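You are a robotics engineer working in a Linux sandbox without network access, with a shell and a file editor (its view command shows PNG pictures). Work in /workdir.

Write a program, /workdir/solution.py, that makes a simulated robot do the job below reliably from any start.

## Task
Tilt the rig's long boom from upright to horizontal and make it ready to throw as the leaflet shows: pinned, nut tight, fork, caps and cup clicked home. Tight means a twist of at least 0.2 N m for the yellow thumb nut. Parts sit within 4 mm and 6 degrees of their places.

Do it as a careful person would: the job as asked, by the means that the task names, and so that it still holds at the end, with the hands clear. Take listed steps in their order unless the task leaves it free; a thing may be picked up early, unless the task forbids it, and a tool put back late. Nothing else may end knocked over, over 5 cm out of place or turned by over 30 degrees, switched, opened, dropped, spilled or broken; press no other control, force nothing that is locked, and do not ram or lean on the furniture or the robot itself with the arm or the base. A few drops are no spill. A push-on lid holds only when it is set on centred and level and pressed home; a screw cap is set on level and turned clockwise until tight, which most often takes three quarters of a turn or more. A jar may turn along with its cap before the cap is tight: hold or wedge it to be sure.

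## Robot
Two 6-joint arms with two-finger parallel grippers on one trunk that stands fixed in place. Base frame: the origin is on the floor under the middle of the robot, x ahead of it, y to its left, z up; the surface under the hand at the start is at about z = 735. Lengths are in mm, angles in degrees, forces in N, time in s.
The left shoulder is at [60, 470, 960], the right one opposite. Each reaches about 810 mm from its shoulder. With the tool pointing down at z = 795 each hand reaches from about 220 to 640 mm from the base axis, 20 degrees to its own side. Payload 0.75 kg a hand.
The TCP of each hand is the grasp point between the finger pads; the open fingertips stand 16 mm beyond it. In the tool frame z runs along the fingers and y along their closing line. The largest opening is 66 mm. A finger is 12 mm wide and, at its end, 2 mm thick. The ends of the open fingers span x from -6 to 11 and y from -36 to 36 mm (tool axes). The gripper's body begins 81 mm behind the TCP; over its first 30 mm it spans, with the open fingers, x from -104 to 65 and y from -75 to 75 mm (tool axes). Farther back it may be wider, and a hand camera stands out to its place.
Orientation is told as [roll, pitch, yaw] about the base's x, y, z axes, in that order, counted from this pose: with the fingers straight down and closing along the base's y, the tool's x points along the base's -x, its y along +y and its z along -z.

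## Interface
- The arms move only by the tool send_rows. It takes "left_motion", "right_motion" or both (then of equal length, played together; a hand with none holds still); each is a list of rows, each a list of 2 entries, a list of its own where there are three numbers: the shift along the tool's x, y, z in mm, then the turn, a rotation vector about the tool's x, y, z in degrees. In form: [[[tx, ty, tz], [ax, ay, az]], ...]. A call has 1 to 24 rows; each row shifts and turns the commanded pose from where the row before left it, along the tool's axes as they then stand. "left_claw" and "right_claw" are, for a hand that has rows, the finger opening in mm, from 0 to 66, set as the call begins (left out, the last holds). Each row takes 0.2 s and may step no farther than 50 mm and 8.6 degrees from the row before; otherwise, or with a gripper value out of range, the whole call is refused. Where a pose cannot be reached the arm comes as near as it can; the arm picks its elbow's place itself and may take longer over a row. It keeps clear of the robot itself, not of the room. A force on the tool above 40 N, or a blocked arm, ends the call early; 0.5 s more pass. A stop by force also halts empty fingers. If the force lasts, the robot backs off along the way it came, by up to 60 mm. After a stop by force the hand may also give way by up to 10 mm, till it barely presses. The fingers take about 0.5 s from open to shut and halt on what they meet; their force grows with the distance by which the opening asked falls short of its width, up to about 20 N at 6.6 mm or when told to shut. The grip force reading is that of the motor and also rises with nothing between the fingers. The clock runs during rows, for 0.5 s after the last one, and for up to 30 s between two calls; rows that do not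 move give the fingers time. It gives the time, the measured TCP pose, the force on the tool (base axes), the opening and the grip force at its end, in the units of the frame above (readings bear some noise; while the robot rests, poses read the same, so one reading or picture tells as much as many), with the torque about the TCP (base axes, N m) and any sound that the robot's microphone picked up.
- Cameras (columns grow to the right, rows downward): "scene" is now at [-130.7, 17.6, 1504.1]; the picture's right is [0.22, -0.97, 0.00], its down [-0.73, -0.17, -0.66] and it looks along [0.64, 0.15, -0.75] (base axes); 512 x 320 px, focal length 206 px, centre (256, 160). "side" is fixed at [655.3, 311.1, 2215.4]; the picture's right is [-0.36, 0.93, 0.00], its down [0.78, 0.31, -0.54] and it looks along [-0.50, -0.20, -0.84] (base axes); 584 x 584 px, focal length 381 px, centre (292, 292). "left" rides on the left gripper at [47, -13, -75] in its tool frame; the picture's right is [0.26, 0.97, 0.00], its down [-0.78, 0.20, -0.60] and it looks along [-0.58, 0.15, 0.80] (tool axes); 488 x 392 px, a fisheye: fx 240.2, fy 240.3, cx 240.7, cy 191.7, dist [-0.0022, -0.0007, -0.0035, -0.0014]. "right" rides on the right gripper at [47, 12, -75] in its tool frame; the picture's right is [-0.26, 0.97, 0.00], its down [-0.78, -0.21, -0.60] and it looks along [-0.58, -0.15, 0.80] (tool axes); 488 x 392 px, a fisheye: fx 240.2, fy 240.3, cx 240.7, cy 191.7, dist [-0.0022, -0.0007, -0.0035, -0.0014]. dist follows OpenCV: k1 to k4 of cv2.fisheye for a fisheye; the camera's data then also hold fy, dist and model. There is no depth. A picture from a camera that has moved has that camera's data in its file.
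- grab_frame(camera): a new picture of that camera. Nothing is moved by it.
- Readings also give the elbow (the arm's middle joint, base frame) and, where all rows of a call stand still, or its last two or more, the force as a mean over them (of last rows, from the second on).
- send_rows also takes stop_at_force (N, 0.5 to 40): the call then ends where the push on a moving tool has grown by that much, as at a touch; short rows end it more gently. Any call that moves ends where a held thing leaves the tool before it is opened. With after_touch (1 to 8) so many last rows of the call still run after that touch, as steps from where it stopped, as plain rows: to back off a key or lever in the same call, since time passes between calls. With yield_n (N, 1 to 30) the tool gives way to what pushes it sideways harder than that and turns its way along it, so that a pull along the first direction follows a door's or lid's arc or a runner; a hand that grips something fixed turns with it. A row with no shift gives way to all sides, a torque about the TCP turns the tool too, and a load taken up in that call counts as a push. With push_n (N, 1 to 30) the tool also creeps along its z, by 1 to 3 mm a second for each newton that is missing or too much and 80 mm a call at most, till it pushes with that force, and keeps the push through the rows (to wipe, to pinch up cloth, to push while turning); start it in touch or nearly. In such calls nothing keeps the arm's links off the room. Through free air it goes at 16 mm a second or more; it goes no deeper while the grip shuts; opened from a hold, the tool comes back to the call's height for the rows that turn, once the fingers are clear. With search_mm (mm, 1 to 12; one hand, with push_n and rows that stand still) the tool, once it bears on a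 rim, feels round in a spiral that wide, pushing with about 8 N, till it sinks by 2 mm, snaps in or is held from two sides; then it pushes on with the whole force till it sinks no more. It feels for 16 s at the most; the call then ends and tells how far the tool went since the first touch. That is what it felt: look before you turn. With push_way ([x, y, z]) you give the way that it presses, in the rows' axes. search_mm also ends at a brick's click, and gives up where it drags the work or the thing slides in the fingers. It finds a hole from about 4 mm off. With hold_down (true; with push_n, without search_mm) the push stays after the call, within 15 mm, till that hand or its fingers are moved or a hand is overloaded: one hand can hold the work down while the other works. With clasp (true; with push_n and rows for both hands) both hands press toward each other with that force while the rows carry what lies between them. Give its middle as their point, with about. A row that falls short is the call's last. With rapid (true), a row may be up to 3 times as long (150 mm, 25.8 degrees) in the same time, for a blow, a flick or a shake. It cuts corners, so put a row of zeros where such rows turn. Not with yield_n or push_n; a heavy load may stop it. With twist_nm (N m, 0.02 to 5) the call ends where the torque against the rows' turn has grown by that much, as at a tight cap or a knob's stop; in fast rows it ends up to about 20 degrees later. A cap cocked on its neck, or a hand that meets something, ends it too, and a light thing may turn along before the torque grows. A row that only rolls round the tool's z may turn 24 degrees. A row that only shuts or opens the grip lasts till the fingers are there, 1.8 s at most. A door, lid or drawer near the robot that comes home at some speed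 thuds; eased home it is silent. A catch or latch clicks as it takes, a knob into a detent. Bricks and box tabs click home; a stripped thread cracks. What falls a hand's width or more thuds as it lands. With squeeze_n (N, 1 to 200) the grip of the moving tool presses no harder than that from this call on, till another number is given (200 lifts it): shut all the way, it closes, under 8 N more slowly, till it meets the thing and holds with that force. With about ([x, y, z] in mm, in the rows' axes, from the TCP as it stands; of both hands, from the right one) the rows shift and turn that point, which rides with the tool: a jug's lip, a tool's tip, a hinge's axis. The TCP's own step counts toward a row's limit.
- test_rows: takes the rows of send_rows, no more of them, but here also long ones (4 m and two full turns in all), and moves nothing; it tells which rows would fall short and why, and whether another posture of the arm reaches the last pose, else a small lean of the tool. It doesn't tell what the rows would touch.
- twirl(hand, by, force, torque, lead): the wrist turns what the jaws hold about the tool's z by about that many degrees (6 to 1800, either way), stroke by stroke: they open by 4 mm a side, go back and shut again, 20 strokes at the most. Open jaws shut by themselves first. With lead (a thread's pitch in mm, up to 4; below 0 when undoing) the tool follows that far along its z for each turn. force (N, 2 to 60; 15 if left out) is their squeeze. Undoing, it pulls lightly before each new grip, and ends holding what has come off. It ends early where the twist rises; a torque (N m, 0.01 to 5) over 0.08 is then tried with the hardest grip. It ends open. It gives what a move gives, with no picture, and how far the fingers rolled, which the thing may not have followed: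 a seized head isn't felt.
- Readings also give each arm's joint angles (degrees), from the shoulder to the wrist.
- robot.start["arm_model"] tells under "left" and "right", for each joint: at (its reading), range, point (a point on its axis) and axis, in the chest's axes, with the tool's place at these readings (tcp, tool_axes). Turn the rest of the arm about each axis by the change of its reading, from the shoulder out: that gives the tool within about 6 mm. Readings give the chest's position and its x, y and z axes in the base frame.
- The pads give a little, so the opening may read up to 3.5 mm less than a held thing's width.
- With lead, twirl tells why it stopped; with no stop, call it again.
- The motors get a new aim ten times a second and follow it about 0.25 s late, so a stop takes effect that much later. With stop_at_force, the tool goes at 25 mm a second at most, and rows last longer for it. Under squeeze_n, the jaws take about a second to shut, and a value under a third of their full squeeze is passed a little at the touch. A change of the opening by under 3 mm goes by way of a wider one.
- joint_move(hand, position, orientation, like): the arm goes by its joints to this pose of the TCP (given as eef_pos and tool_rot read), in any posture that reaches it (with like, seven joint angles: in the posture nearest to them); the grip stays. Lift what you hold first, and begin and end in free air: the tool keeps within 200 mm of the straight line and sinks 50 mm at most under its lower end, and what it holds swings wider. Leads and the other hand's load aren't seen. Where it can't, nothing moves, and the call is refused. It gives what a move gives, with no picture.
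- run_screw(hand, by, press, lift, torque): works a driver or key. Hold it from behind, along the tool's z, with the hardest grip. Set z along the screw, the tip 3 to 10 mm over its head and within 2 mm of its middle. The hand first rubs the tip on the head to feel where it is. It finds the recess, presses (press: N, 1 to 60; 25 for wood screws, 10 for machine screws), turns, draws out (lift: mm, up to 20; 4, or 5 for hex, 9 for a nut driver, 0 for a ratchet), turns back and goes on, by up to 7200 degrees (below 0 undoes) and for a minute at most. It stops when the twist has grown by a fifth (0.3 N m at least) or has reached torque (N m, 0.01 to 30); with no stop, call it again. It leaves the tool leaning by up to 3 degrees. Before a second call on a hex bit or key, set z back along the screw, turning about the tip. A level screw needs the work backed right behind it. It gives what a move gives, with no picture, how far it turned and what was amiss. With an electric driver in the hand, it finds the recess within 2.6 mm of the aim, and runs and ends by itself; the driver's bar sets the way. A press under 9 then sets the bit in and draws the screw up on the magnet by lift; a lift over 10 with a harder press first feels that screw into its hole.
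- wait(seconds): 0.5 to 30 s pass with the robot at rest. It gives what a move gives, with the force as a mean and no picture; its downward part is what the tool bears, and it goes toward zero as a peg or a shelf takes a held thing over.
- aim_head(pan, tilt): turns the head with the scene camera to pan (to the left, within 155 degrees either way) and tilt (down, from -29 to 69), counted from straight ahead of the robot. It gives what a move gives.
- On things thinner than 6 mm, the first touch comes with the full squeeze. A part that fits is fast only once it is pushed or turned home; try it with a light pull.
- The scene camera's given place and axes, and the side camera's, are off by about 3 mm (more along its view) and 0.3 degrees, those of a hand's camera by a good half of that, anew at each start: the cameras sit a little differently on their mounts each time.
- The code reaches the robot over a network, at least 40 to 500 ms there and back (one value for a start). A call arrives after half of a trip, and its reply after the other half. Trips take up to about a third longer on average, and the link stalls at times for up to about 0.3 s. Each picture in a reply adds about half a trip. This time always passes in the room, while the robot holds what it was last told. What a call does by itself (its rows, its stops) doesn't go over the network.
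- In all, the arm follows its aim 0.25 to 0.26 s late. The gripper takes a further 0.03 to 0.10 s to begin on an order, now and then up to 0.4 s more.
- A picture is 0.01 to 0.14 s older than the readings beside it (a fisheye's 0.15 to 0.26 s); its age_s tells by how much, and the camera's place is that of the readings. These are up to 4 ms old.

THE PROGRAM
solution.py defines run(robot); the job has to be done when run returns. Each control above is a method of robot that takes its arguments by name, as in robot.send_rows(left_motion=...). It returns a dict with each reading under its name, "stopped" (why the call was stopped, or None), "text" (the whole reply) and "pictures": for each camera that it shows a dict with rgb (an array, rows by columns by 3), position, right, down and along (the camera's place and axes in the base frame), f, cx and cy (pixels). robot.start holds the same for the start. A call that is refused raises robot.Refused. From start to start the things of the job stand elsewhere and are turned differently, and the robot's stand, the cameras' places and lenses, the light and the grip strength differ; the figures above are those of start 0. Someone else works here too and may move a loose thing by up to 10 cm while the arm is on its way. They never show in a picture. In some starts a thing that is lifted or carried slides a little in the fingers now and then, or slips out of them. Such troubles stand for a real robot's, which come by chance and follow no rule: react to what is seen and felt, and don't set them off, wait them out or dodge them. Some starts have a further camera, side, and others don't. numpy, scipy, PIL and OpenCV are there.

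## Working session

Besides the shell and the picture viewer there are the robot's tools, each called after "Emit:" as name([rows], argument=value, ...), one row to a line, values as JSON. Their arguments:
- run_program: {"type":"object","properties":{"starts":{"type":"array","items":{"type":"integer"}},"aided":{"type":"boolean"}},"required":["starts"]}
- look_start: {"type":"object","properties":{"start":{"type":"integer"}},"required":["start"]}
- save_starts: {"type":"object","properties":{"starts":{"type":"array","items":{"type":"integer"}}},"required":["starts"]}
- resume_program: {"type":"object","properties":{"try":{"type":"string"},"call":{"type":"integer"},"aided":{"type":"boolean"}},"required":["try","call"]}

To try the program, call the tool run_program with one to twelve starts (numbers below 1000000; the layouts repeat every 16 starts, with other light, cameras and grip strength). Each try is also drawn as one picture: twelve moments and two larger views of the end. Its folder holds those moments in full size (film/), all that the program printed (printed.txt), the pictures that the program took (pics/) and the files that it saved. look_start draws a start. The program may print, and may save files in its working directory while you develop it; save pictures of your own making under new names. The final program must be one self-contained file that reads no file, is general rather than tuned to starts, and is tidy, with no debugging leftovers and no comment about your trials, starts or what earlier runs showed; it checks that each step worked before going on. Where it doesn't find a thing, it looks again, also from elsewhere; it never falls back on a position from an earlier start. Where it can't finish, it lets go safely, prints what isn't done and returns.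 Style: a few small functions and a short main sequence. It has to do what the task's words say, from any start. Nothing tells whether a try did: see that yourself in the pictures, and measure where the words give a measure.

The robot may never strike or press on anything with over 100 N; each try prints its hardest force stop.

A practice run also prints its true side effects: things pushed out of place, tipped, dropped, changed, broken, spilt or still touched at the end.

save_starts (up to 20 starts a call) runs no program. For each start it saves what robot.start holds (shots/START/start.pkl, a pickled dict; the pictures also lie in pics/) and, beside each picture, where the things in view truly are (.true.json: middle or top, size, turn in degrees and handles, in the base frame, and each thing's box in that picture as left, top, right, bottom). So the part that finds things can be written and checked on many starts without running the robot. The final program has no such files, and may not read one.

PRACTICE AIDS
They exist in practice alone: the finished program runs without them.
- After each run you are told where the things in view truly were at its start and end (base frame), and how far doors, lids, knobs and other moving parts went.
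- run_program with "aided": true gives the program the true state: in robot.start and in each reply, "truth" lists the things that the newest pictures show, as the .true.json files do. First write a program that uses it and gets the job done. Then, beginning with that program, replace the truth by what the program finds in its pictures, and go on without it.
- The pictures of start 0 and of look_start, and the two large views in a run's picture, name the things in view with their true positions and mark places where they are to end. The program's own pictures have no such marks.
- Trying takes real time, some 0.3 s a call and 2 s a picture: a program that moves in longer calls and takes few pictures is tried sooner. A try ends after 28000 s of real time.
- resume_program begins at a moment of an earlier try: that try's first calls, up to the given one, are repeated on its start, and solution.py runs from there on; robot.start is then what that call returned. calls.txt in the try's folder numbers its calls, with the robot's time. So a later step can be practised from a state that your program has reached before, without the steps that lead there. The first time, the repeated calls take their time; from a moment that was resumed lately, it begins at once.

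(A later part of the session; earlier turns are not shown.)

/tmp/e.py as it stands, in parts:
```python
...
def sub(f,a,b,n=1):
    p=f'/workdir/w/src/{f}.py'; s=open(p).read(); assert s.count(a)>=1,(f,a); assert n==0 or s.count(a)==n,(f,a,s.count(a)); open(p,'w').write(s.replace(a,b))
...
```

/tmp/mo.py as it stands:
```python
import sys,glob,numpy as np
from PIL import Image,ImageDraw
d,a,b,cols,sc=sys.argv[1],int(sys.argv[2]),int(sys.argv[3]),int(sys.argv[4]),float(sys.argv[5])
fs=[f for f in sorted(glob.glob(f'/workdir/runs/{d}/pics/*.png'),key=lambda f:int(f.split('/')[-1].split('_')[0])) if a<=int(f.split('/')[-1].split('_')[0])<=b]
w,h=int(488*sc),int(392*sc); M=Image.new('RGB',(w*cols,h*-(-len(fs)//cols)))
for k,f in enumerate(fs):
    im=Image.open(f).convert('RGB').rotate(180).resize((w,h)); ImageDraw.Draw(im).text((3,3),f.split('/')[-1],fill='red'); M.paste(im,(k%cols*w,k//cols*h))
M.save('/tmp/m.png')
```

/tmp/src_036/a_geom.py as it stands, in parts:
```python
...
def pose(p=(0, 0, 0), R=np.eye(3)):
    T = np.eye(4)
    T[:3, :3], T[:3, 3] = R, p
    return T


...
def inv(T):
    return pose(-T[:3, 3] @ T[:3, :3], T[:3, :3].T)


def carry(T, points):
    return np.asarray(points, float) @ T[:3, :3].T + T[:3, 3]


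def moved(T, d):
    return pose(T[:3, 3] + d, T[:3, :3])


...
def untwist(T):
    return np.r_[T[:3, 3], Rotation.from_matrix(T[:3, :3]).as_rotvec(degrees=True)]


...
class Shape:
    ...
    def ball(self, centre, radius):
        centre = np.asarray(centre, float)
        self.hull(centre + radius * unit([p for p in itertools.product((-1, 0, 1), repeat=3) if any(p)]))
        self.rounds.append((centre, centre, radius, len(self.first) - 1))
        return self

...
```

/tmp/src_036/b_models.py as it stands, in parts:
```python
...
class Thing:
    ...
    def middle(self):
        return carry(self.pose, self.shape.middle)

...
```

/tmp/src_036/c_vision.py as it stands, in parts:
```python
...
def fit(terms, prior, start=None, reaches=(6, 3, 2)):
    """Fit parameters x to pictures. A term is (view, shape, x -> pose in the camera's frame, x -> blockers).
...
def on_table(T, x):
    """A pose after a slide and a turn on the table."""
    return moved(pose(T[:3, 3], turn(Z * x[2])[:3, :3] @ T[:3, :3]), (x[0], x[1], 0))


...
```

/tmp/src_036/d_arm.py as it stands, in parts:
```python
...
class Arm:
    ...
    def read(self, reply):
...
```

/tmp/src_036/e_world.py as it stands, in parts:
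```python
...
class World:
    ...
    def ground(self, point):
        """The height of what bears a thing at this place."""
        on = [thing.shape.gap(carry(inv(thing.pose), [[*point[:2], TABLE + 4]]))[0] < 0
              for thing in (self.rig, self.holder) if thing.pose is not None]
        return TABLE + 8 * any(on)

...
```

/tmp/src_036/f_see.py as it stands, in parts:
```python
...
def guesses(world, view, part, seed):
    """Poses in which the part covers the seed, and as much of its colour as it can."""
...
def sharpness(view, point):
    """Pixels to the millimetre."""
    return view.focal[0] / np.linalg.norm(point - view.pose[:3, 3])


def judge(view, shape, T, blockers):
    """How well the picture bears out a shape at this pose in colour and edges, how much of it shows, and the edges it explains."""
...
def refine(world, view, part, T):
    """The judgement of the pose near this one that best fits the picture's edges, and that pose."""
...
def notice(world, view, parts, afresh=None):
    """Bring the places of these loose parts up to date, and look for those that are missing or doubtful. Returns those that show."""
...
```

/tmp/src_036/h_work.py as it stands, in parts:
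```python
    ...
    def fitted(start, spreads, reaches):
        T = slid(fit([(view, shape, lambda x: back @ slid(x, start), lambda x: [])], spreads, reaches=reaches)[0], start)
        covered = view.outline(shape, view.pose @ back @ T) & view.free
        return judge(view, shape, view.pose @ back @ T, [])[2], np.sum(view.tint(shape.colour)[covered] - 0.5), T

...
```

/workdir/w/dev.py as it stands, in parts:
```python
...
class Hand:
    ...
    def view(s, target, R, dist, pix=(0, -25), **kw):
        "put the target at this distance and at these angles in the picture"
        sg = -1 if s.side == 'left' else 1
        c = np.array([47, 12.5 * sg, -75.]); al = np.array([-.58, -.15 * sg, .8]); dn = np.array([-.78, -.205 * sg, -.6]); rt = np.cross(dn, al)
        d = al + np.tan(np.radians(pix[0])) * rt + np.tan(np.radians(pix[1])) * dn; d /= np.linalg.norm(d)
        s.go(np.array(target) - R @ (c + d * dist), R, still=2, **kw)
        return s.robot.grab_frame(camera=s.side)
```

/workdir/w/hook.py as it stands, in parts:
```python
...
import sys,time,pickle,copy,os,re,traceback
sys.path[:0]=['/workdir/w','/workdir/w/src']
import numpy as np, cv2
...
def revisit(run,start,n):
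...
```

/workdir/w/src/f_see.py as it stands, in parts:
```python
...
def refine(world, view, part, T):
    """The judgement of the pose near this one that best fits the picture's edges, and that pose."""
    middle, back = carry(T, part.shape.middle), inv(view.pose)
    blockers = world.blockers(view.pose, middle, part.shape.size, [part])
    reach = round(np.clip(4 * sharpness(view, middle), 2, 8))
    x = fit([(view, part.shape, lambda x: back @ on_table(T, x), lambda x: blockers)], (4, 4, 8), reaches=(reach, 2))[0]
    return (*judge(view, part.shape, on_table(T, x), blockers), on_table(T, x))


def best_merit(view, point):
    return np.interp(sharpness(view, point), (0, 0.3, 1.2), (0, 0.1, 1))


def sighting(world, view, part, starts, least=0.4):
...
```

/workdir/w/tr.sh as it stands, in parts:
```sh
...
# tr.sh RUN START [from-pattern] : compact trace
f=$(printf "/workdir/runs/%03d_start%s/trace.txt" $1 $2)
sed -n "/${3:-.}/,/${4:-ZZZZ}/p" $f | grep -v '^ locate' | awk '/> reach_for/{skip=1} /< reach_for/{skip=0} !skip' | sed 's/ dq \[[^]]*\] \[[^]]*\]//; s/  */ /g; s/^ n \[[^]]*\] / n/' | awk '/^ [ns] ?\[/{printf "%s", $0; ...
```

```bash
cd /workdir/w; cat > /tmp/bq.py <<'E'
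import sys,os
sys.path[:0]=['/workdir/w/src']
from h_work import *
sys.path.append('/workdir/w')
from hook import *
import glob
cv2.setNumThreads(1)
for d in sorted(glob.glob('/workdir/runs/%s_start*'%os.environ['A'])):
    run,s=int(d.split('/')[-1][:3]),int(d.split('start')[-1])
    if not os.path.exists(d+'/trace.txt'): continue
    txt=open(d+'/trace.txt').read(); out=[]
    for m in re.finditer(r'^pick ball.*?(?=^> grip|TROUBLE)',txt,re.M|re.S):
        for n in re.findall(r'^look \w+ (\d+)',m.group(0),re.M):
            try: W,arm=revisit(run,s,int(n))
            except Exception as e: out.append(repr(e)[:30]); continue
            p,v=W.parts[10],arm.view
            fs=[refine(W,v,p,T) for T in [p.pose]+guesses(W,v,p,p.middle())]
            q,sh,_,T=max(fs,key=lambda f:f[0]); back=inv(v.pose)
            x=fit([(v,p.shape,lambda x:back@moved(T,x),lambda x:[])],(4,4,4),reaches=(8,4,2))[0]
            q2=judge(v,p.shape,moved(T,x),[])[0]
            out.append('q%.2f sh%.2f free q%.2f %s'%(q,sh,q2,x.round(1)))
    print(run,s,' | '.join(out),flush=True)
E
OMP_NUM_THREADS=1 A='03[1345]' timeout 400 python - < /tmp/bq.py; grep -h "is not where" ../runs/03[0-5]_start*/printed.txt | sort | uniq -c
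```

```text
31 33 
31 41 q0.50 sh1.00 free q0.97 [ 0.2 -0.4 -3.5] | q0.40 sh1.00 free q0.93 [ 0.4 -0.1 -2.4]
31 44 q0.73 sh1.00 free q1.10 [-0.5  0.7 -2.2] | q0.64 sh1.00 free q1.13 [-0.4  0.8 -1.7]
31 45 q1.27 sh1.00 free q1.28 [-0.1 -0.   0.1] | q1.20 sh1.00 free q1.20 [-0. -0.  0.]
31 47 q1.16 sh1.00 free q1.16 [ 0.   0.1 -0.1] | q1.09 sh1.00 free q1.09 [ 0.   0.  -0.1]
31 51 q0.85 sh1.00 free q1.06 [-0.4  0.8 -1.6] | q0.89 sh1.00 free q1.11 [-0.3  0.4 -1.2]
31 55 q0.70 sh1.00 free q0.87 [ 0.6  1.6 -1. ] | q0.70 sh1.00 free q0.76 [ 0.1  0.6 -0.6] | q1.11 sh1.00 free q1.16 [ 0.1  0.4 -0.6] | q1.16 sh1.00 free q1.16 [-0.  0. -0.]
31 56 q0.94 sh1.00 free q1.08 [-0.1  0.2 -1.3] | q0.84 sh1.00 free q0.95 [-0.1  0.2 -0.9]
31 58 q0.49 sh1.00 free q0.94 [ 2.9 -0.2 -2.3] | q0.57 sh1.00 free q0.63 [ 0.6 -0.1 -0.7] | q0.75 sh1.00 free q1.02 [-0.1 -0.5 -2.1] | q0.67 sh1.00 free q1.01 [-0.  -0.4 -2. ]
31 59 q1.01 sh1.00 free q1.13 [-0.2  0.2 -1.1] | q0.92 sh1.00 free q1.10 [-0.2  0.  -1. ]
31 68 q0.44 sh1.00 free q0.94 [ 0.2 -0.3 -3.6] | q0.37 sh1.00 free q0.90 [ 0.3 -0.4 -3. ] | q0.46 sh1.00 free q1.01 [-0.8 -0.3 -3.5] | q0.45 sh1.00 free q0.99 [-0.7 -0.4 -3. ]
31 70 q0.74 sh1.00 free q0.92 [ 0.6  1.5 -1. ] | q0.64 sh1.00 free q0.74 [ 0.3  0.8 -0.5] | q0.62 sh1.00 free q0.95 [ 0.1 -0.3 -2.6] | q0.51 sh1.00 free q0.97 [ 0.3 -0.3 -1.9]
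33 100 q0.64 sh1.00 free q1.03 [ 0.1 -0.3 -2.8] | q0.41 sh1.00 free q1.04 [ 0.6 -0.4 -2.8]
33 101 q0.30 sh1.00 free q0.95 [ 3.1 -1.6 -2.7] | q0.61 sh1.00 free q0.95 [ 1.1 -0.2 -2.1] | q0.59 sh1.00 free q0.93 [ 1.  -0.1 -1.7]
33 105 q0.71 sh1.00 free q1.00 [ 0.2 -0.2 -2.6] | q0.54 sh1.00 free q0.99 [ 0.4 -0.3 -2.1]
33 109 
33 86 q0.90 sh1.00 free q1.01 [ 0.3  0.2 -1.4] | q0.85 sh1.00 free q1.02 [ 0.2  0.  -1.1] | q0.62 sh1.00 free q1.02 [ 0.3 -0.1 -2.7] | q0.66 sh1.00 free q1.05 [ 0.3 -0.  -1.6]
33 92 q0.56 sh1.00 free q0.97 [ 2.  -0.4 -2.8] | q0.47 sh1.00 free q0.93 [ 1.4 -0.8 -2.1]
33 93 
33 95 q1.13 sh1.00 free q1.13 [ 0.1  0.  -0.1] | q1.09 sh1.00 free q1.09 [ 0. -0.  0.]
33 96 q0.71 sh1.00 free q0.79 [ 0.9 -0.  -2.7] | q0.61 sh1.00 free q0.74 [ 0.8 -0.3 -1.4]
33 97 q0.76 sh1.00 free q1.10 [-0.2 -1.2 -1.7] | q0.60 sh1.00 free q1.12 [-0.2 -1.2 -1.4]
33 98 
33 99 q0.94 sh1.00 free q1.09 [-0.2  0.6 -1.2] | q0.97 sh1.00 free q1.09 [-0.2  0.3 -0.8]
34 102 q0.73 sh1.00 free q0.84 [ 0.4  1.2 -0.7] | q0.55 sh1.00 free q0.60 [-0.   0.3 -0.3]
34 103 q0.45 sh1.00 free q0.96 [-0.3 -0.3 -3.9] | q0.34 sh1.00 free q0.96 [-0.2 -0.4 -2.8] | q0.61 sh1.00 free q0.96 [-0.2 -0.2 -2.6] | q0.44 sh1.00 free q0.97 [-0.2 -0.5 -2.5]
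34 104 q0.88 sh1.00 free q1.05 [-0.1  0.2 -1.5] | q0.79 sh1.00 free q0.93 [-0.2  0.2 -1.3]
34 106 q0.29 sh1.00 free q0.89 [ 3.7 -0.6 -1.8] | q0.55 sh1.00 free q0.85 [ 1.4 -0.1 -0.8] | q0.61 sh1.00 free q0.91 [ 0.6 -1.1 -3.7] | q0.24 sh1.00 free q0.92 [ 0.5 -0.2 -3.2] | q0.61 sh1.00 free q0.80 [ 0.3 -0.4 -2. ] | q0.44 sh1.00 free q0.93 [ 0.3 -0.8 -3.2]
34 107 q0.74 sh1.00 free q1.08 [-0.4  0.3 -2.3] | q0.73 sh1.00 free q1.07 [-0.2 -0.  -1.4]
34 108 q0.41 sh1.00 free q1.08 [-1.  -1.  -3.6] | q0.39 sh1.00 free q1.10 [-1.  -0.7 -2.3] | q0.43 sh1.00 free q1.02 [ 0.3  0.4 -3.7] | q0.38 sh1.00 free q0.97 [ 0.2  0.6 -2.5] | q0.43 sh1.00 free q1.01 [ 0.3  0.4 -3.5] | q0.38 sh1.00 free q1.02 [ 0.1  0.5 -2.4] | q0.47 sh1.00 free q1.02 [ 0.2  0.4 -3.5] | q0.41 sh1.00 free q0.98 [ 0.   0.6 -2.3]
34 109 q1.17 sh1.00 free q1.22 [-0.3 -0.1  0.5] | q1.13 sh1.00 free q1.16 [-0.2 -0.1  0.4]
34 110 q1.09 sh1.00 free q1.12 [-0.   0.3 -0.5] | q1.08 sh1.00 free q1.09 [-0.   0.1 -0.4] | q0.42 sh1.00 free q1.05 [-0.1 -0.5 -3.9] | q0.33 sh1.00 free q1.08 [ 0.1 -0.6 -2.9] | q0.38 sh1.00 free q1.04 [ 0.3 -0.4 -3.9] | q0.27 sh1.00 free q1.01 [ 0.5 -0.4 -3. ]
34 114 q0.67 sh1.00 free q1.06 [ 0.1 -0.3 -2.6] | q0.54 sh1.00 free q1.06 [ 0.3 -0.3 -2. ]
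34 38 q0.69 sh1.00 free q0.94 [ 0.5  1.7 -1. ] | q0.65 sh1.00 free q0.76 [ 0.2  0.9 -0.4] | q0.79 sh1.00 free q0.96 [ 0.7 -0.4 -2.1] | q0.74 sh1.00 free q1.00 [ 0.6 -0.2 -1.3]
34 93 q1.18 sh1.00 free q1.20 [-0.2 -0.1  0.3] | q1.14 sh1.00 free q1.15 [-0.1 -0.   0.2]
34 98 q0.64 sh1.00 free q1.02 [ 0.1 -0.2 -2.6] | q0.43 sh1.00 free q0.98 [ 0.3 -0.3 -2.2]
35 102 q0.74 sh1.00 free q0.85 [ 0.4  1.4 -1. ] | q0.57 sh1.00 free q0.64 [ 0.2  0.8 -0.4]
35 109 q1.19 sh1.00 free q1.25 [-0.3 -0.1  0.6] | q1.09 sh1.00 free q1.13 [-0.2 -0.1  0.4]
35 111 q1.13 sh1.00 free q1.14 [ 0.1  0.1 -0.2] | q1.04 sh1.00 free q1.05 [0. 0. 0.]
35 112 q1.01 sh1.00 free q1.10 [-0.   0.1 -0.9] | q0.82 sh1.00 free q0.97 [-0.1 -0.1 -0.7]
35 113 q0.78 sh1.00 free q1.09 [-0.1 -1.1 -1.6] | q0.60 sh1.00 free q1.03 [-0.2 -1.1 -1.2]
35 115 q1.00 sh1.00 free q1.08 [ 0.3  0.4 -0.9] | q1.02 sh1.00 free q1.07 [ 0.2  0.2 -0.5]
35 116 q0.44 sh1.00 free q1.09 [ 1.2  1.9 -3. ] | q0.28 sh1.00 free q1.04 [ 1.4  2.6 -2.6] | q0.68 sh1.00 free q1.01 [ 0.2 -0.2 -2.5] | q0.49 sh1.00 free q0.99 [ 0.4 -0.8 -2.9]
35 117 q0.32 sh1.00 free q0.93 [ 3.3 -0.3 -2.6] | q0.63 sh1.00 free q1.03 [ 0.6 -0.1 -2.5] | q0.53 sh1.00 free q0.99 [ 0.4  0.  -2.1]
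35 118 q0.72 sh1.00 free q1.01 [ 0.6  2.  -1.2] | q0.73 sh1.00 free q0.87 [ 0.3  1.  -0.5]
35 121 q0.56 sh1.00 free q1.01 [ 0.2 -0.4 -3.1] | q0.47 sh1.00 free q0.98 [ 0.4 -0.3 -2.4]
35 126 q1.09 sh1.00 free q1.21 [-0.   0.5 -0.9] | q1.07 sh1.00 free q1.18 [-0.1  0.3 -0.7]
35 130 q0.69 sh1.00 free q1.00 [ 0.1 -0.2 -2.3] | q0.48 sh1.00 free q0.99 [ 0.3 -0.3 -2.1]
     11 Mishap: the ball is not where it was.
      1 Mishap: the cap is not where it was.
      3 Mishap: the disc is not where it was.
      1 Mishap: the extension is not where it was.
      1 Mishap: the pin is not where it was.
```

```bash
cd /workdir/w; sed -n 18,125p src/e_world.py; python /tmp/mo.py 036_start140 466 600 6 0.6
```

```text
        self.holder, self.leaflet = Thing("holder", holder_shape()), Thing("leaflet", leaflet_shape())
        self.stand = Thing("stand", Shape().box((120, 185), (-700, 700), (760, 835), drawn=False))
        self.stand.pose = SAME
        self.parts = kit()
        self.things = self.parts + [self.boom, self.rig, self.holder, self.leaflet, self.stand] + [arm.body for arm in arms]
        self.arms, self.rng = arms, np.random.default_rng(0)
        self.tilt, self.zone, self.range, self.edge, self.tight, self.silent = 55.0, None, 590.0, np.inf, False, 0

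    def set_boom(self, tilt):
        tilt = np.clip(tilt, *PLAY) if self.parts[1].fixed else tilt
        for part in self.parts[2:]:
            if part.fixed:
                part.pose = self.boom_at(tilt) @ inv(self.boom.pose) @ part.pose
        self.tilt, self.boom.pose = tilt, self.boom_at(tilt)

    def boom_at(self, tilt):
        return self.rig.pose @ shift(z=100) @ turn(X * -tilt)

    def seat(self, part):
        """A part's pose on the rig, the way it goes in, and how far it goes from first touch to home."""
        fork, _, extension, _, _, cup = self.parts[:6]
        k = sum(other.fixed for other in self.parts if other.name == part.name and other is not part)
        host, place, length = {
            "fork": (self.rig, (0, -100, 11), 11), "pin": (fork, (-26.4, 0, 100.4), 40), "extension": (self.boom, (0, -148, 5.9), 18.4),
            "cap": (self.boom, (0, -148 - 36 * k, 16), 8.3), "cup": (extension, PEG, 7.9), "ball": (cup, (0, 0, 40.6), 10),
            "disc": (self.boom, (0, 65, 9 + 11.9 * k), 48.2 - 11.9 * k), "nut": (self.boom, (0, 65, 44.7 + THREAD), 12.5 - THREAD)}[part.name]
        return host.pose @ pose(place), host.pose[:3, :3] @ (X if part.name == "pin" else -Z), length

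    def foreseen(self, part):
        """The world as it will be when this part's turn comes."""
        later, earlier = copy.copy(self), self.parts[:self.parts.index(part)]
        later.things = [copy.copy(thing) if thing is self.boom or thing in earlier else thing for thing in self.things]
        *later.parts, later.boom = later.things[:len(self.parts) + 1]
        later.set_boom(0)
        for other in later.parts[:len(earlier)]:
            if not other.fixed:
                other.pose, other.fixed = later.seat(other)[0], True
        return later

    def known(self, but=()):
        held = [arm.held for arm in self.arms]
        return [thing for thing in self.things if thing.pose is not None and thing not in but and thing not in held]

    def sure(self, but=()):
        return [thing for thing in self.known(but) if thing.fixed or thing.merit > 0.02]

    def taken(self, part, T):
        """Whether another part of its kind is at this pose already."""
        return any(other.name == part.name and np.linalg.norm(other.middle() - carry(T, part.shape.middle)) < part.shape.size
                   for other in self.known([part]))

    def loose(self):
        return [part for part in self.parts if not part.fixed and all(part is not arm.held for arm in self.arms)]

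    def unsnapped(self):
        """How many of the parts on the rig that click home have not been heard to, or have been heard to pop out."""
        heard = sum(arm.snaps - arm.pops for arm in self.arms)
        return sum(part.fixed and part.name in CLICKING for part in self.parts) - heard - self.silent

    def ceiling(self):
        """How high the table counts: as high as the fork while that has not been seen clearly."""
        return TABLE + max([0] + [100 for part in self.loose() if part.name == "fork" and part.merit < CLEAR])

    def blockers(self, camera, point, size, but=()):
        """The things that may hide what lies within size of a point, with their poses in the camera's frame."""
        eye, back = camera[:3, 3], inv(camera)
        sight = np.linspace(eye, point, 30)
        spare = size + np.linalg.norm(point - eye) / 58
        return [(thing.shape, back @ thing.pose, -0.3) for thing in self.sure(but)
                if thing.shape.gap(carry(inv(thing.pose), sight)).min() < spare]

    def gap(self, shape, T, but=(), enough=25.0, table=True):
        """How far a shape at pose T is from the table and the things on it."""
        least, middle = min(enough, (shape.points @ T[2, :3]).min() + T[2, 3] - TABLE if table else enough), carry(T, shape.middle)
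        for thing in self.known(but):
            if np.linalg.norm(thing.middle() - middle) < shape.size + thing.shape.size + least:
                least = min(least, apart(shape, thing.shape, inv(T) @ thing.pose, max(least, 0)))
        return least

    def off_neighbours(self, points):
        """How far points are from the room taken by other people's work, to the left and the right of the rig's place."""
        _, y, z = carry(inv(self.rig.pose), points).T
        return np.maximum(z - 70, np.minimum(y + self.range, self.edge + 55 - y)).min()

    def room(self, arm, a, opening, but=(), enough=25.0, table=True):
        """How far the arm at this posture, with what it holds, is from everything else."""
        T, joints, hand = arm.tool(a), chain(arm.shoulder, a)[1], hand_shape(arm.sign, round(opening))
        least = self.gap(hand, T, but, min(enough, self.off_neighbours(carry(T, hand.points))), False)
        if table:
            least = min(least, (hand.points @ T[2, :3]).min() + T[2, 3] - self.ceiling())
        if arm.held and arm.held not in but:
            least = self.gap(arm.held.shape, T @ arm.in_hand, but, least, table)
        fore = np.linspace(joints[2], joints[3], 10)
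        tall = [thing.shape.gap(carry(inv(thing.pose), fore)).min() - 38 for thing in self.known(but) if thing.shape.size > 100]
        return min([least] + tall)

    def ground(self, point):
        """The height of what bears a thing at this place."""
        on = [thing.shape.gap(carry(inv(thing.pose), [[*point[:2], TABLE + 4]]))[0] < 0
              for thing in (self.rig, self.holder) if thing.pose is not None]
        return TABLE + 8 * any(on)

    def in_zone(self, points, margin=0.0):
        """Which points lie over the working part of the table."""
        return (points[..., :2] @ self.zone[:, :2].T + self.zone[:, 2]).max(axis=-1) < -margin


def clear(world, arm, path, opening, margin, grace):
```

View /tmp/m.png

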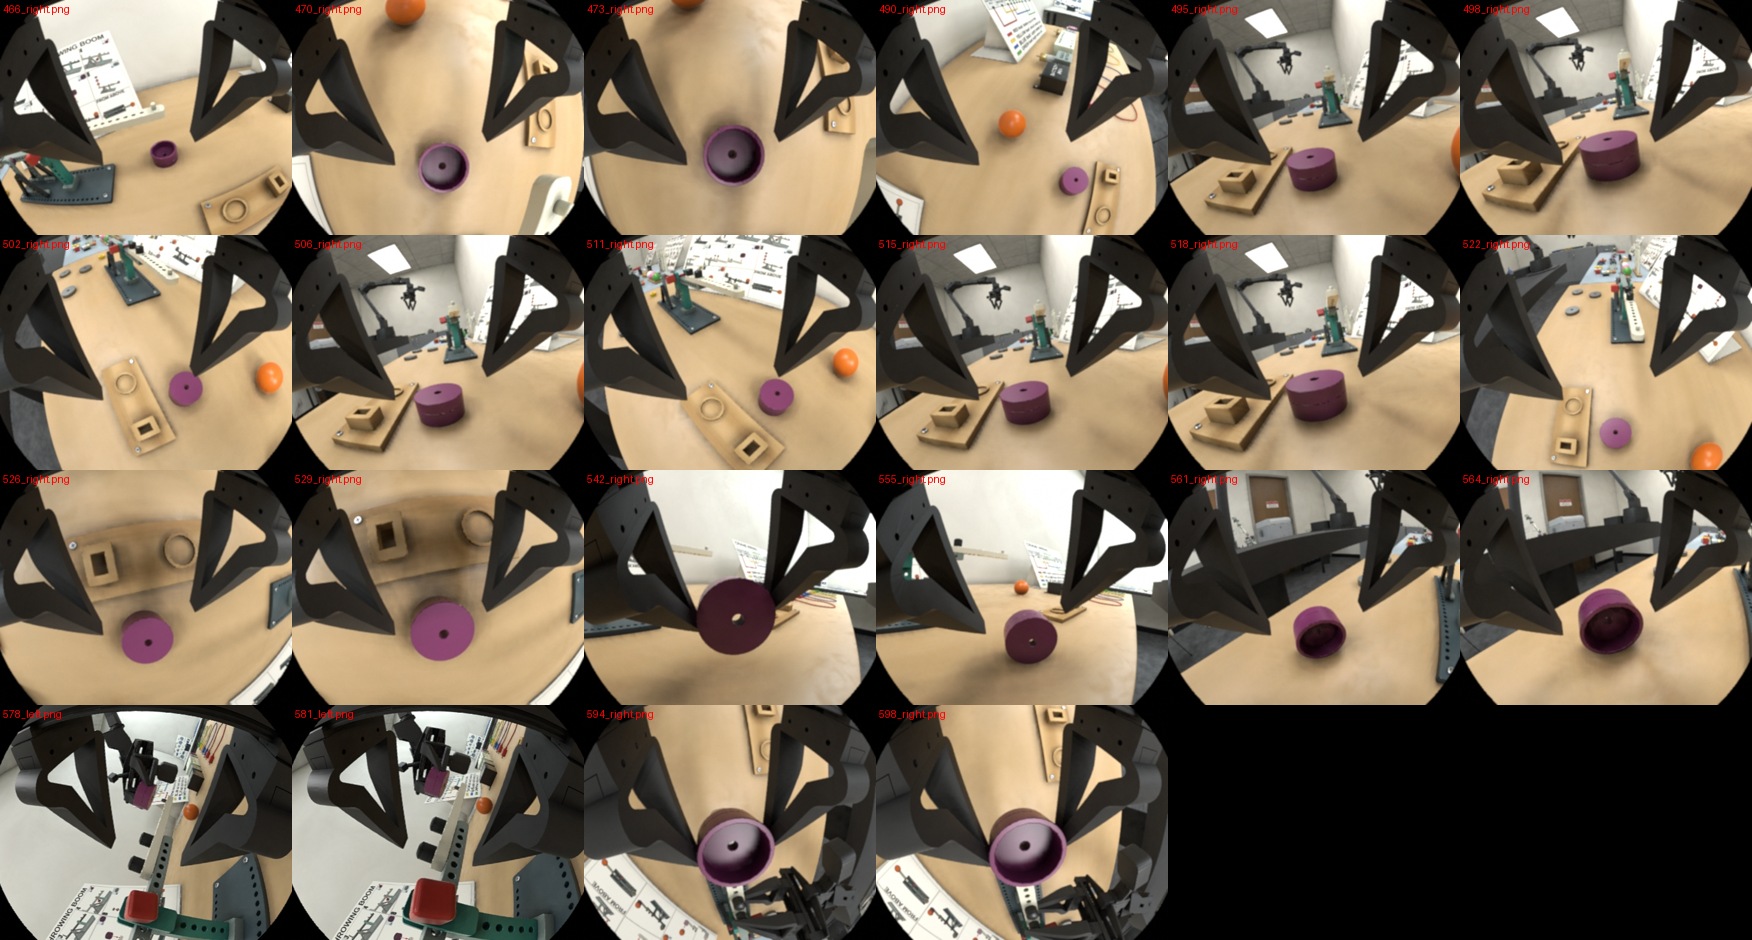

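```bash
cd /workdir/w; grep -n "refine(" src/*.py; grep -n -A8 "^def moved" src/a_geom.py; grep -n "rests" src/b_models.py; cat > /tmp/x.py <<'E'
exec(open('/tmp/e.py').read())
sub('f_see','''    """The judgement of the pose near this one that best fits the picture's edges, and that pose."""
    middle, back = carry(T, part.shape.middle), inv(view.pose)
    blockers = world.blockers(view.pose, middle, part.shape.size, [part])
    reach = round(np.clip(4 * sharpness(view, middle), 2, 8))
    x = fit([(view, part.shape, lambda x: back @ on_table(T, x), lambda x: blockers)], (4, 4, 8), reaches=(reach, 2))[0]
    return (*judge(view, part.shape, on_table(T, x), blockers), on_table(T, x))
''','''    """The judgement of the pose near this one that best fits the picture's edges, and that pose.

    The ball's wide outline fits only at its exact distance, so it may float while it is fitted.
    """
    middle, back, floats = carry(T, part.shape.middle), inv(view.pose), part.name == "ball"
    blockers = world.blockers(view.pose, middle, part.shape.size, [part])
    reach = round(np.clip(4 * sharpness(view, middle), 2, 8))
    place, spread = (moved, (4, 4, 4)) if floats else (on_table, (4, 4, 8))
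    found = place(T, fit([(view, part.shape, lambda x: back @ place(T, x), lambda x: blockers)], spread, reaches=(reach, 2))[0])
    resting = pose((*found[:2, 3], world.ground(found[:3, 3]))) @ part.rests[0] if floats else found
    return (*judge(view, part.shape, found, blockers), resting)
''')
E
python - < /tmp/x.py
cat > /tmp/bq2.py <<'E'
import sys,os
sys.path[:0]=['/workdir/w/src']
from h_work import *
sys.path.append('/workdir/w')
from hook import *
import glob
cv2.setNumThreads(1)
for d in sorted(glob.glob('/workdir/runs/%s_start*'%os.environ['A'])):
    run,s=int(d.split('/')[-1][:3]),int(d.split('start')[-1])
    if not os.path.exists(d+'/trace.txt'): continue
    txt=open(d+'/trace.txt').read(); out=[]
    for m in re.finditer(r'^pick ball.*?(?=^> grip|TROUBLE)',txt,re.M|re.S):
        for n in re.findall(r'^look \w+ (\d+)',m.group(0),re.M):
            W,arm=revisit(run,s,int(n))
            p,v=W.parts[10],arm.view; b=p.pose.copy(); R=p.pose[:3,:3].copy()
            r=notice(W,v,[p],p)
            out.append('%s m%.2f %s z%.0f r%.0f'%('ok' if r else 'LOST',p.merit,(p.pose-b)[:3,3].round(1),p.pose[2,3],np.linalg.norm(untwist(inv(b)@p.pose)[3:])) if p.pose is not None else 'GONE')
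    print(run,s,' | '.join(out),flush=True)
E
(OMP_NUM_THREADS=1 A='035' timeout 200 python - < /tmp/reg.py > /tmp/reg_new2.txt 2>&1 &)
OMP_NUM_THREADS=1 A='03[1345]' timeout 400 python - < /tmp/bq2.py
```

```text
src/f_see.py:92:def refine(world, view, part, T):
src/f_see.py:110:    fits = [refine(world, view, part, T) for T in starts]
src/f_see.py:114:            fits += [refine(world, view, part, moved(T, k * step)) for k in (-2, -1, 1, 2)]
51:def moved(T, d):
52-    return pose(T[:3, 3] + d, T[:3, :3])
53-
54-
55-def twist(x):
56-    """The pose of a shift and a rotation vector."""
57-    return pose(x[:3], turn(x[3:6])[:3, :3])
58-
59-
128:    def __init__(self, name, shape, rests=(SAME,), twins=(SAME,), grips=(), mass=0.02, nose=(0, 0, 0), pitch=(0, 0, 0)):
131:        self.rests = [moved(T, -Z * carry(T, shape.points)[:, 2].min()) for T in rests]
31 33 
31 41 ok m0.96 [-0.4 -0.6  0. ] z761 r1 | ok m0.89 [ 0.5 -0.3  0. ] z761 r2
31 44 ok m1.00 [-1.2  1.   0. ] z761 r1 | ok m1.00 [-0.4  0.3  0. ] z761 r1
31 45 ok m1.00 [-0.2 -0.3  0. ] z769 r27 | ok m1.00 [ 0. -0.  0.] z769 r29
31 47 ok m1.00 [ 0.1 -0.   0. ] z761 r0 | ok m1.00 [-0.   0.1  0. ] z761 r3
31 51 ok m1.00 [-0.   1.3  0. ] z761 r1 | ok m1.00 [-0.2  0.4  0. ] z761 r1
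31 55 ok m0.76 [2.3 2.8 0. ] z761 r3 | ok m0.59 [0.  0.3 0. ] z761 r0 | ok m1.00 [ 0.3 -0.7  0. ] z761 r90 | ok m1.00 [-0.1  0.2  0. ] z761 r92
31 56 ok m1.00 [0.5 0.2 0. ] z761 r0 | ok m0.94 [-0.1  0.4  0. ] z761 r7
31 58 ok m0.90 [ 2.4 -0.5 -0. ] z761 r4 | ok m0.41 [ 1.6 -0.3  0. ] z761 r1 | ok m1.00 [ 0.8 -1.2  0. ] z761 r20 | ok m1.00 [-0.3 -0.4  0. ] z761 r2
31 59 ok m1.00 [0.2 0.3 0. ] z761 r9 | ok m1.00 [0.  0.1 0. ] z761 r0
31 68 ok m0.89 [ 0.2 -0.3  0. ] z761 r2 | ok m0.81 [ 0.3 -0.2  0. ] z761 r3 | ok m1.00 [-2.2 -0.6  0. ] z761 r1 | ok m0.96 [-0.4 -0.4  0. ] z761 r1
31 70 ok m0.86 [-0.5  1.4 -0. ] z769 r16 | ok m0.53 [ 0.5  0.9 -0. ] z769 r17 | ok m0.90 [-0.3 -0.3  0. ] z761 r0 | ok m0.93 [ 0.  -0.3  0. ] z761 r3
33 100 ok m1.00 [0.4 0.2 0. ] z761 r1 | ok m1.00 [ 0.1 -0.4  0. ] z761 r1
33 101 ok m0.88 [ 2.8 -1.8  0. ] z761 r9 | ok m0.90 [ 1.2 -0.1  0. ] z761 r1 | ok m0.90 [0.9 0.  0. ] z761 r3
33 105 ok m0.99 [-0.1 -0.1  0. ] z761 r1 | ok m0.99 [ 0.1 -0.1  0. ] z761 r3
33 109 
33 86 ok m1.00 [-1.1 -0.6  0. ] z769 r23 | ok m1.00 [ 0.1 -0.   0. ] z769 r23 | ok m1.00 [ 0.5 -0.7  0. ] z761 r44 | ok m1.00 [0.4 0.1 0. ] z761 r2
33 92 ok m0.95 [ 1.4 -0.8  0. ] z761 r0 | ok m0.86 [1.4 0.3 0. ] z761 r2
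33 93 
33 95 ok m1.00 [-0.1  0.2  0. ] z761 r14 | ok m1.00 [-0.1  0.   0. ] z761 r4
33 96 ok m0.63 [ 0.6 -0.6  0. ] z761 r1 | ok m0.55 [0.2 0.2 0. ] z761 r4
33 97 ok m1.00 [-0.2  0.1  0. ] z761 r1 | ok m1.00 [-0.3 -0.8  0. ] z761 r1
33 98 
33 99 ok m1.00 [-0.7  0.7  0. ] z761 r10 | ok m1.00 [-0.2  0.3  0. ] z761 r2
34 102 ok m0.69 [0.9 1.4 0. ] z769 r0 | ok m0.33 [0.6 0.9 0. ] z769 r1
34 103 ok m0.91 [-0.5 -0.3  0. ] z761 r1 | ok m0.95 [ 0.1 -0.6  0. ] z761 r1 | ok m0.93 [-0.5  0.6  0. ] z761 r9 | ok m0.96 [ 0.  -0.1  0. ] z761 r8
34 104 ok m1.00 [ 0.1 -0.1  0. ] z761 r2 | ok m0.86 [-0.1  0.4  0. ] z761 r1
34 106 ok m0.78 [ 2.  -1.3  0. ] z761 r4 | ok m0.72 [ 2.6 -0.6  0. ] z761 r1 | ok m0.83 [ 1. -0.  0.] z761 r3 | ok m0.85 [ 0.6 -1.3  0. ] z761 r1 | ok m0.59 [1.  0.4 0. ] z761 r1 | ok m0.88 [ 0.2 -1.   0. ] z761 r2
34 107 ok m1.00 [-0.5  0.6  0. ] z761 r9 | ok m1.00 [-0.2 -0.2  0. ] z761 r9
34 108 ok m1.00 [-0.2  0.   0. ] z761 r0 | ok m1.00 [-0.8 -1.   0. ] z761 r1 | ok m1.00 [ 1.2 -1.6  0. ] z761 r1 | ok m0.95 [0.3 0.3 0. ] z761 r2 | ok m1.00 [ 1.1 -1.2  0. ] z761 r0 | ok m1.00 [0.3 0.4 0. ] z761 r1 | ok m1.00 [0.8 0.1 0. ] z761 r1 | ok m0.97 [0.1 0.5 0. ] z761 r0
34 109 ok m1.00 [-0.5 -0.5  0. ] z769 r12 | ok m1.00 [-0.2  0.   0. ] z769 r21
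34 110 ok m1.00 [0.1 0.1 0. ] z769 r6 | ok m1.00 [-0.1  0.1  0. ] z769 r5 | ok m1.00 [-0.5  0.6  0. ] z761 r155 | ok m1.00 [ 0. -1.  0.] z761 r155 | ok m1.00 [0.1 0.5 0. ] z761 r1 | ok m1.00 [ 0.3 -0.4  0. ] z761 r2
34 114 ok m1.00 [-0.7  0.4  0. ] z761 r1 | ok m1.00 [ 0.1 -0.2  0. ] z761 r3
34 38 ok m0.89 [0.9 1.7 0. ] z769 r26 | ok m0.60 [0.4 1.  0. ] z769 r25 | ok m0.94 [-0.6 -0.7  0. ] z761 r3 | ok m1.00 [ 0.8 -0.3  0. ] z761 r3
34 93 ok m1.00 [-0.  -0.9  0. ] z769 r4 | ok m1.00 [-0.1 -0.   0. ] z769 r3
34 98 ok m1.00 [-0.6 -0.6  0. ] z761 r5 | ok m0.96 [0.3 0.1 0. ] z761 r4
35 102 ok m0.73 [ 1.2 -0.   0. ] z769 r14 | ok m0.40 [0.4 0.8 0. ] z769 r1
35 109 ok m1.00 [-0.6 -0.2  0. ] z769 r1 | ok m1.00 [-0.1 -0.1  0. ] z769 r2
35 111 ok m1.00 [0.1 0.1 0. ] z761 r2 | ok m1.00 [-0.  0.  0.] z761 r3
35 112 ok m1.00 [0.4 0.3 0. ] z761 r11 | ok m0.95 [-0.1  0.4  0. ] z761 r2
35 113 ok m1.00 [-0.6 -0.2  0. ] z761 r2 | ok m1.00 [ 0.1 -0.6  0. ] z761 r1
35 115 ok m1.00 [0.7 0.8 0. ] z761 r18 | ok m1.00 [0.2 0.2 0. ] z761 r1
35 116 ok m1.00 [0.4 0.1 0. ] z761 r1 | ok m1.00 [1.5 1.9 0. ] z761 r3 | ok m1.00 [0.3 1.2 0. ] z761 r1 | ok m1.00 [ 0.1 -0.9  0. ] z761 r3
35 117 ok m0.85 [ 2.7 -1.   0. ] z761 r0 | ok m1.00 [ 1.3 -1.   0. ] z761 r3 | ok m0.99 [0.5 0.  0. ] z761 r3
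35 118 ok m1.00 [0.4 1.6 0. ] z769 r42 | ok m0.75 [0.5 1.2 0. ] z769 r41
35 121 ok m1.00 [-1.3 -0.7  0. ] z761 r0 | ok m0.95 [ 0.2 -0.2  0. ] z761 r0
35 126 ok m1.00 [1.1 0.5 0. ] z769 r5 | ok m1.00 [-0.1  0.3  0. ] z769 r0
35 130 ok m1.00 [-0.2 -0.8  0. ] z761 r2 | ok m0.99 [-0.  -0.3  0. ] z761 r3
```

```bash
cd /workdir/w; grep -n "spun" src/b_models.py | head -3; cat /tmp/reg_new2.txt; python pack.py /workdir/solution.py; python lint.py /workdir/solution.py | grep -v 'unused local'; N=25 timeout 200 python - < /tmp/smoke.py | tail -3; grep -n -i -E "trial|debug|earlier run|start [0-9]|open\(|pickle|imwrite|\.save|truth|TODO" /workdir/solution.py; grep -n "print(" /workdir/solution.py; sed -n 1,30p /workdir/solution.py; grep -n "#" /workdir/solution.py | cut -c1-190
```

```text
183:    spun = [turn(Z * a) for a in range(0, 360, 15)]
193:    caps = [Thing("cap", cap, (SAME, side), spun, [((0, 0, 8), Y, 15, 0)]) for _ in range(2)]
195:    cup = Thing("cup", cup, (SAME, over, side), spun, [((0, 0, 14), Y, 46, 0)])
35 102 8s ph0.00 weak 1 
35 109 7s ph0.00 weak 0 
35 111 7s ph0.00 weak 2 
35 112 8s ph0.00 weak 1 cap:0.00:-1
35 113 7s ph0.00 weak 1 
35 115 7s ph0.00 weak 1 
35 116 8s ph0.00 weak 3 
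35 117 6s ph0.00 weak 1 
35 118 7s ph0.00 weak 1 
35 121 5s ph0.00 weak 1 
35 126 8s ph0.54 weak 0 cap:0.54:278
35 130 8s ph0.42 weak 1 cap:0.42:276 cap(side):0.04:224
2237 lines
unused globals {'run'}
{'__dict__'}
smoke ok
774:    """An arm with its camera. It learns how its readings differ from the truth, and makes up for its joints' friction."""
2211:        print(f"Mishap: {trouble}.")
2225:        print(f"Nothing is done: {trouble}.")
2234:    print("Not done: " + ", ".join(name for name, *_ in steps) + "." if steps else "The boom is ready to throw.")
2236:        print(f"Clicks not heard, though the parts were pressed home again: {world.silent}.")
"""Ready the throwing boom: fork, boom, pin, extension, caps, cup, discs, nut and ball.

Lengths are in mm and angles in degrees. A pose is a 4 x 4 matrix.
"""
import collections
import contextlib
import copy
import functools
import itertools

import cv2
import numpy as np
from scipy.linalg import block_diag
from scipy.spatial import ConvexHull
from scipy.spatial.transform import Rotation

X, Y, Z = np.eye(3)
RAD = np.pi / 180
TABLE = 735.0


# ---------------------------------------------------------------- poses

def unit(v):
    v = np.asarray(v, float)
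    return v / np.maximum(np.linalg.norm(v, axis=-1, keepdims=True), 1e-9)


def pose(p=(0, 0, 0), R=np.eye(3)):
    T = np.eye(4)
22:# ---------------------------------------------------------------- poses
81:# ---------------------------------------------------------------- shapes
239:# ---------------------------------------------------------------- the kit and the hands
240:# The rig's frame lies on the table under the pivot, and the boom's at the pivot; the long arm points along -y.
241:# A colour is (log red / green, log blue / green) in a picture balanced on the table's wood.
245:GLARE = {PINK: (0.2, 0.02), YELLOW: (0.12, -0.45)}  # how a glossy face looks where it mirrors the light
248:PAD = 4.2  # the middle of the finger pads, along the tool's x
250:ASKEW = 3  # the cost of a crooked hold, which serves only to get a part out of a corner
439:# ---------------------------------------------------------------- pictures
718:# ---------------------------------------------------------------- the arms
722:STICK = np.array([0.12, 1.1, 0.45, 0.15, 0.18, 0.15])  # how far a joint's command leads before it moves
725:# The spread of an arm's errors: joint offsets, its base, the camera's mount, and what is left at one posture.
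1081:# ---------------------------------------------------------------- what stands on the table
1083:CLEAR = 0.15  # the merit of a clear sighting
1085:PLAY = (-0.15, 1.05)  # the tilts between which the pinned boom can swing
1086:PEG = (0, -135.5, 10.1)  # the foot of the cup's peg on the extension
1087:THREAD = 6.5  # how far the nut screws down
1233:# ---------------------------------------------------------------- finding things in pictures
1551:# ---------------------------------------------------------------- choosing how to hold a part
1670:# ---------------------------------------------------------------- handling a part
1875:# ---------------------------------------------------------------- fitting a part to the rig
2063:# ---------------------------------------------------------------- the leaflet's steps
```

```bash
cd /workdir/w; rm -rf /tmp/src_037; cp -r src /tmp/src_037; cp /workdir/solution.py /tmp/solution_037.py; pkill -f "python3.13 -$"
```

```text
(no output)
```

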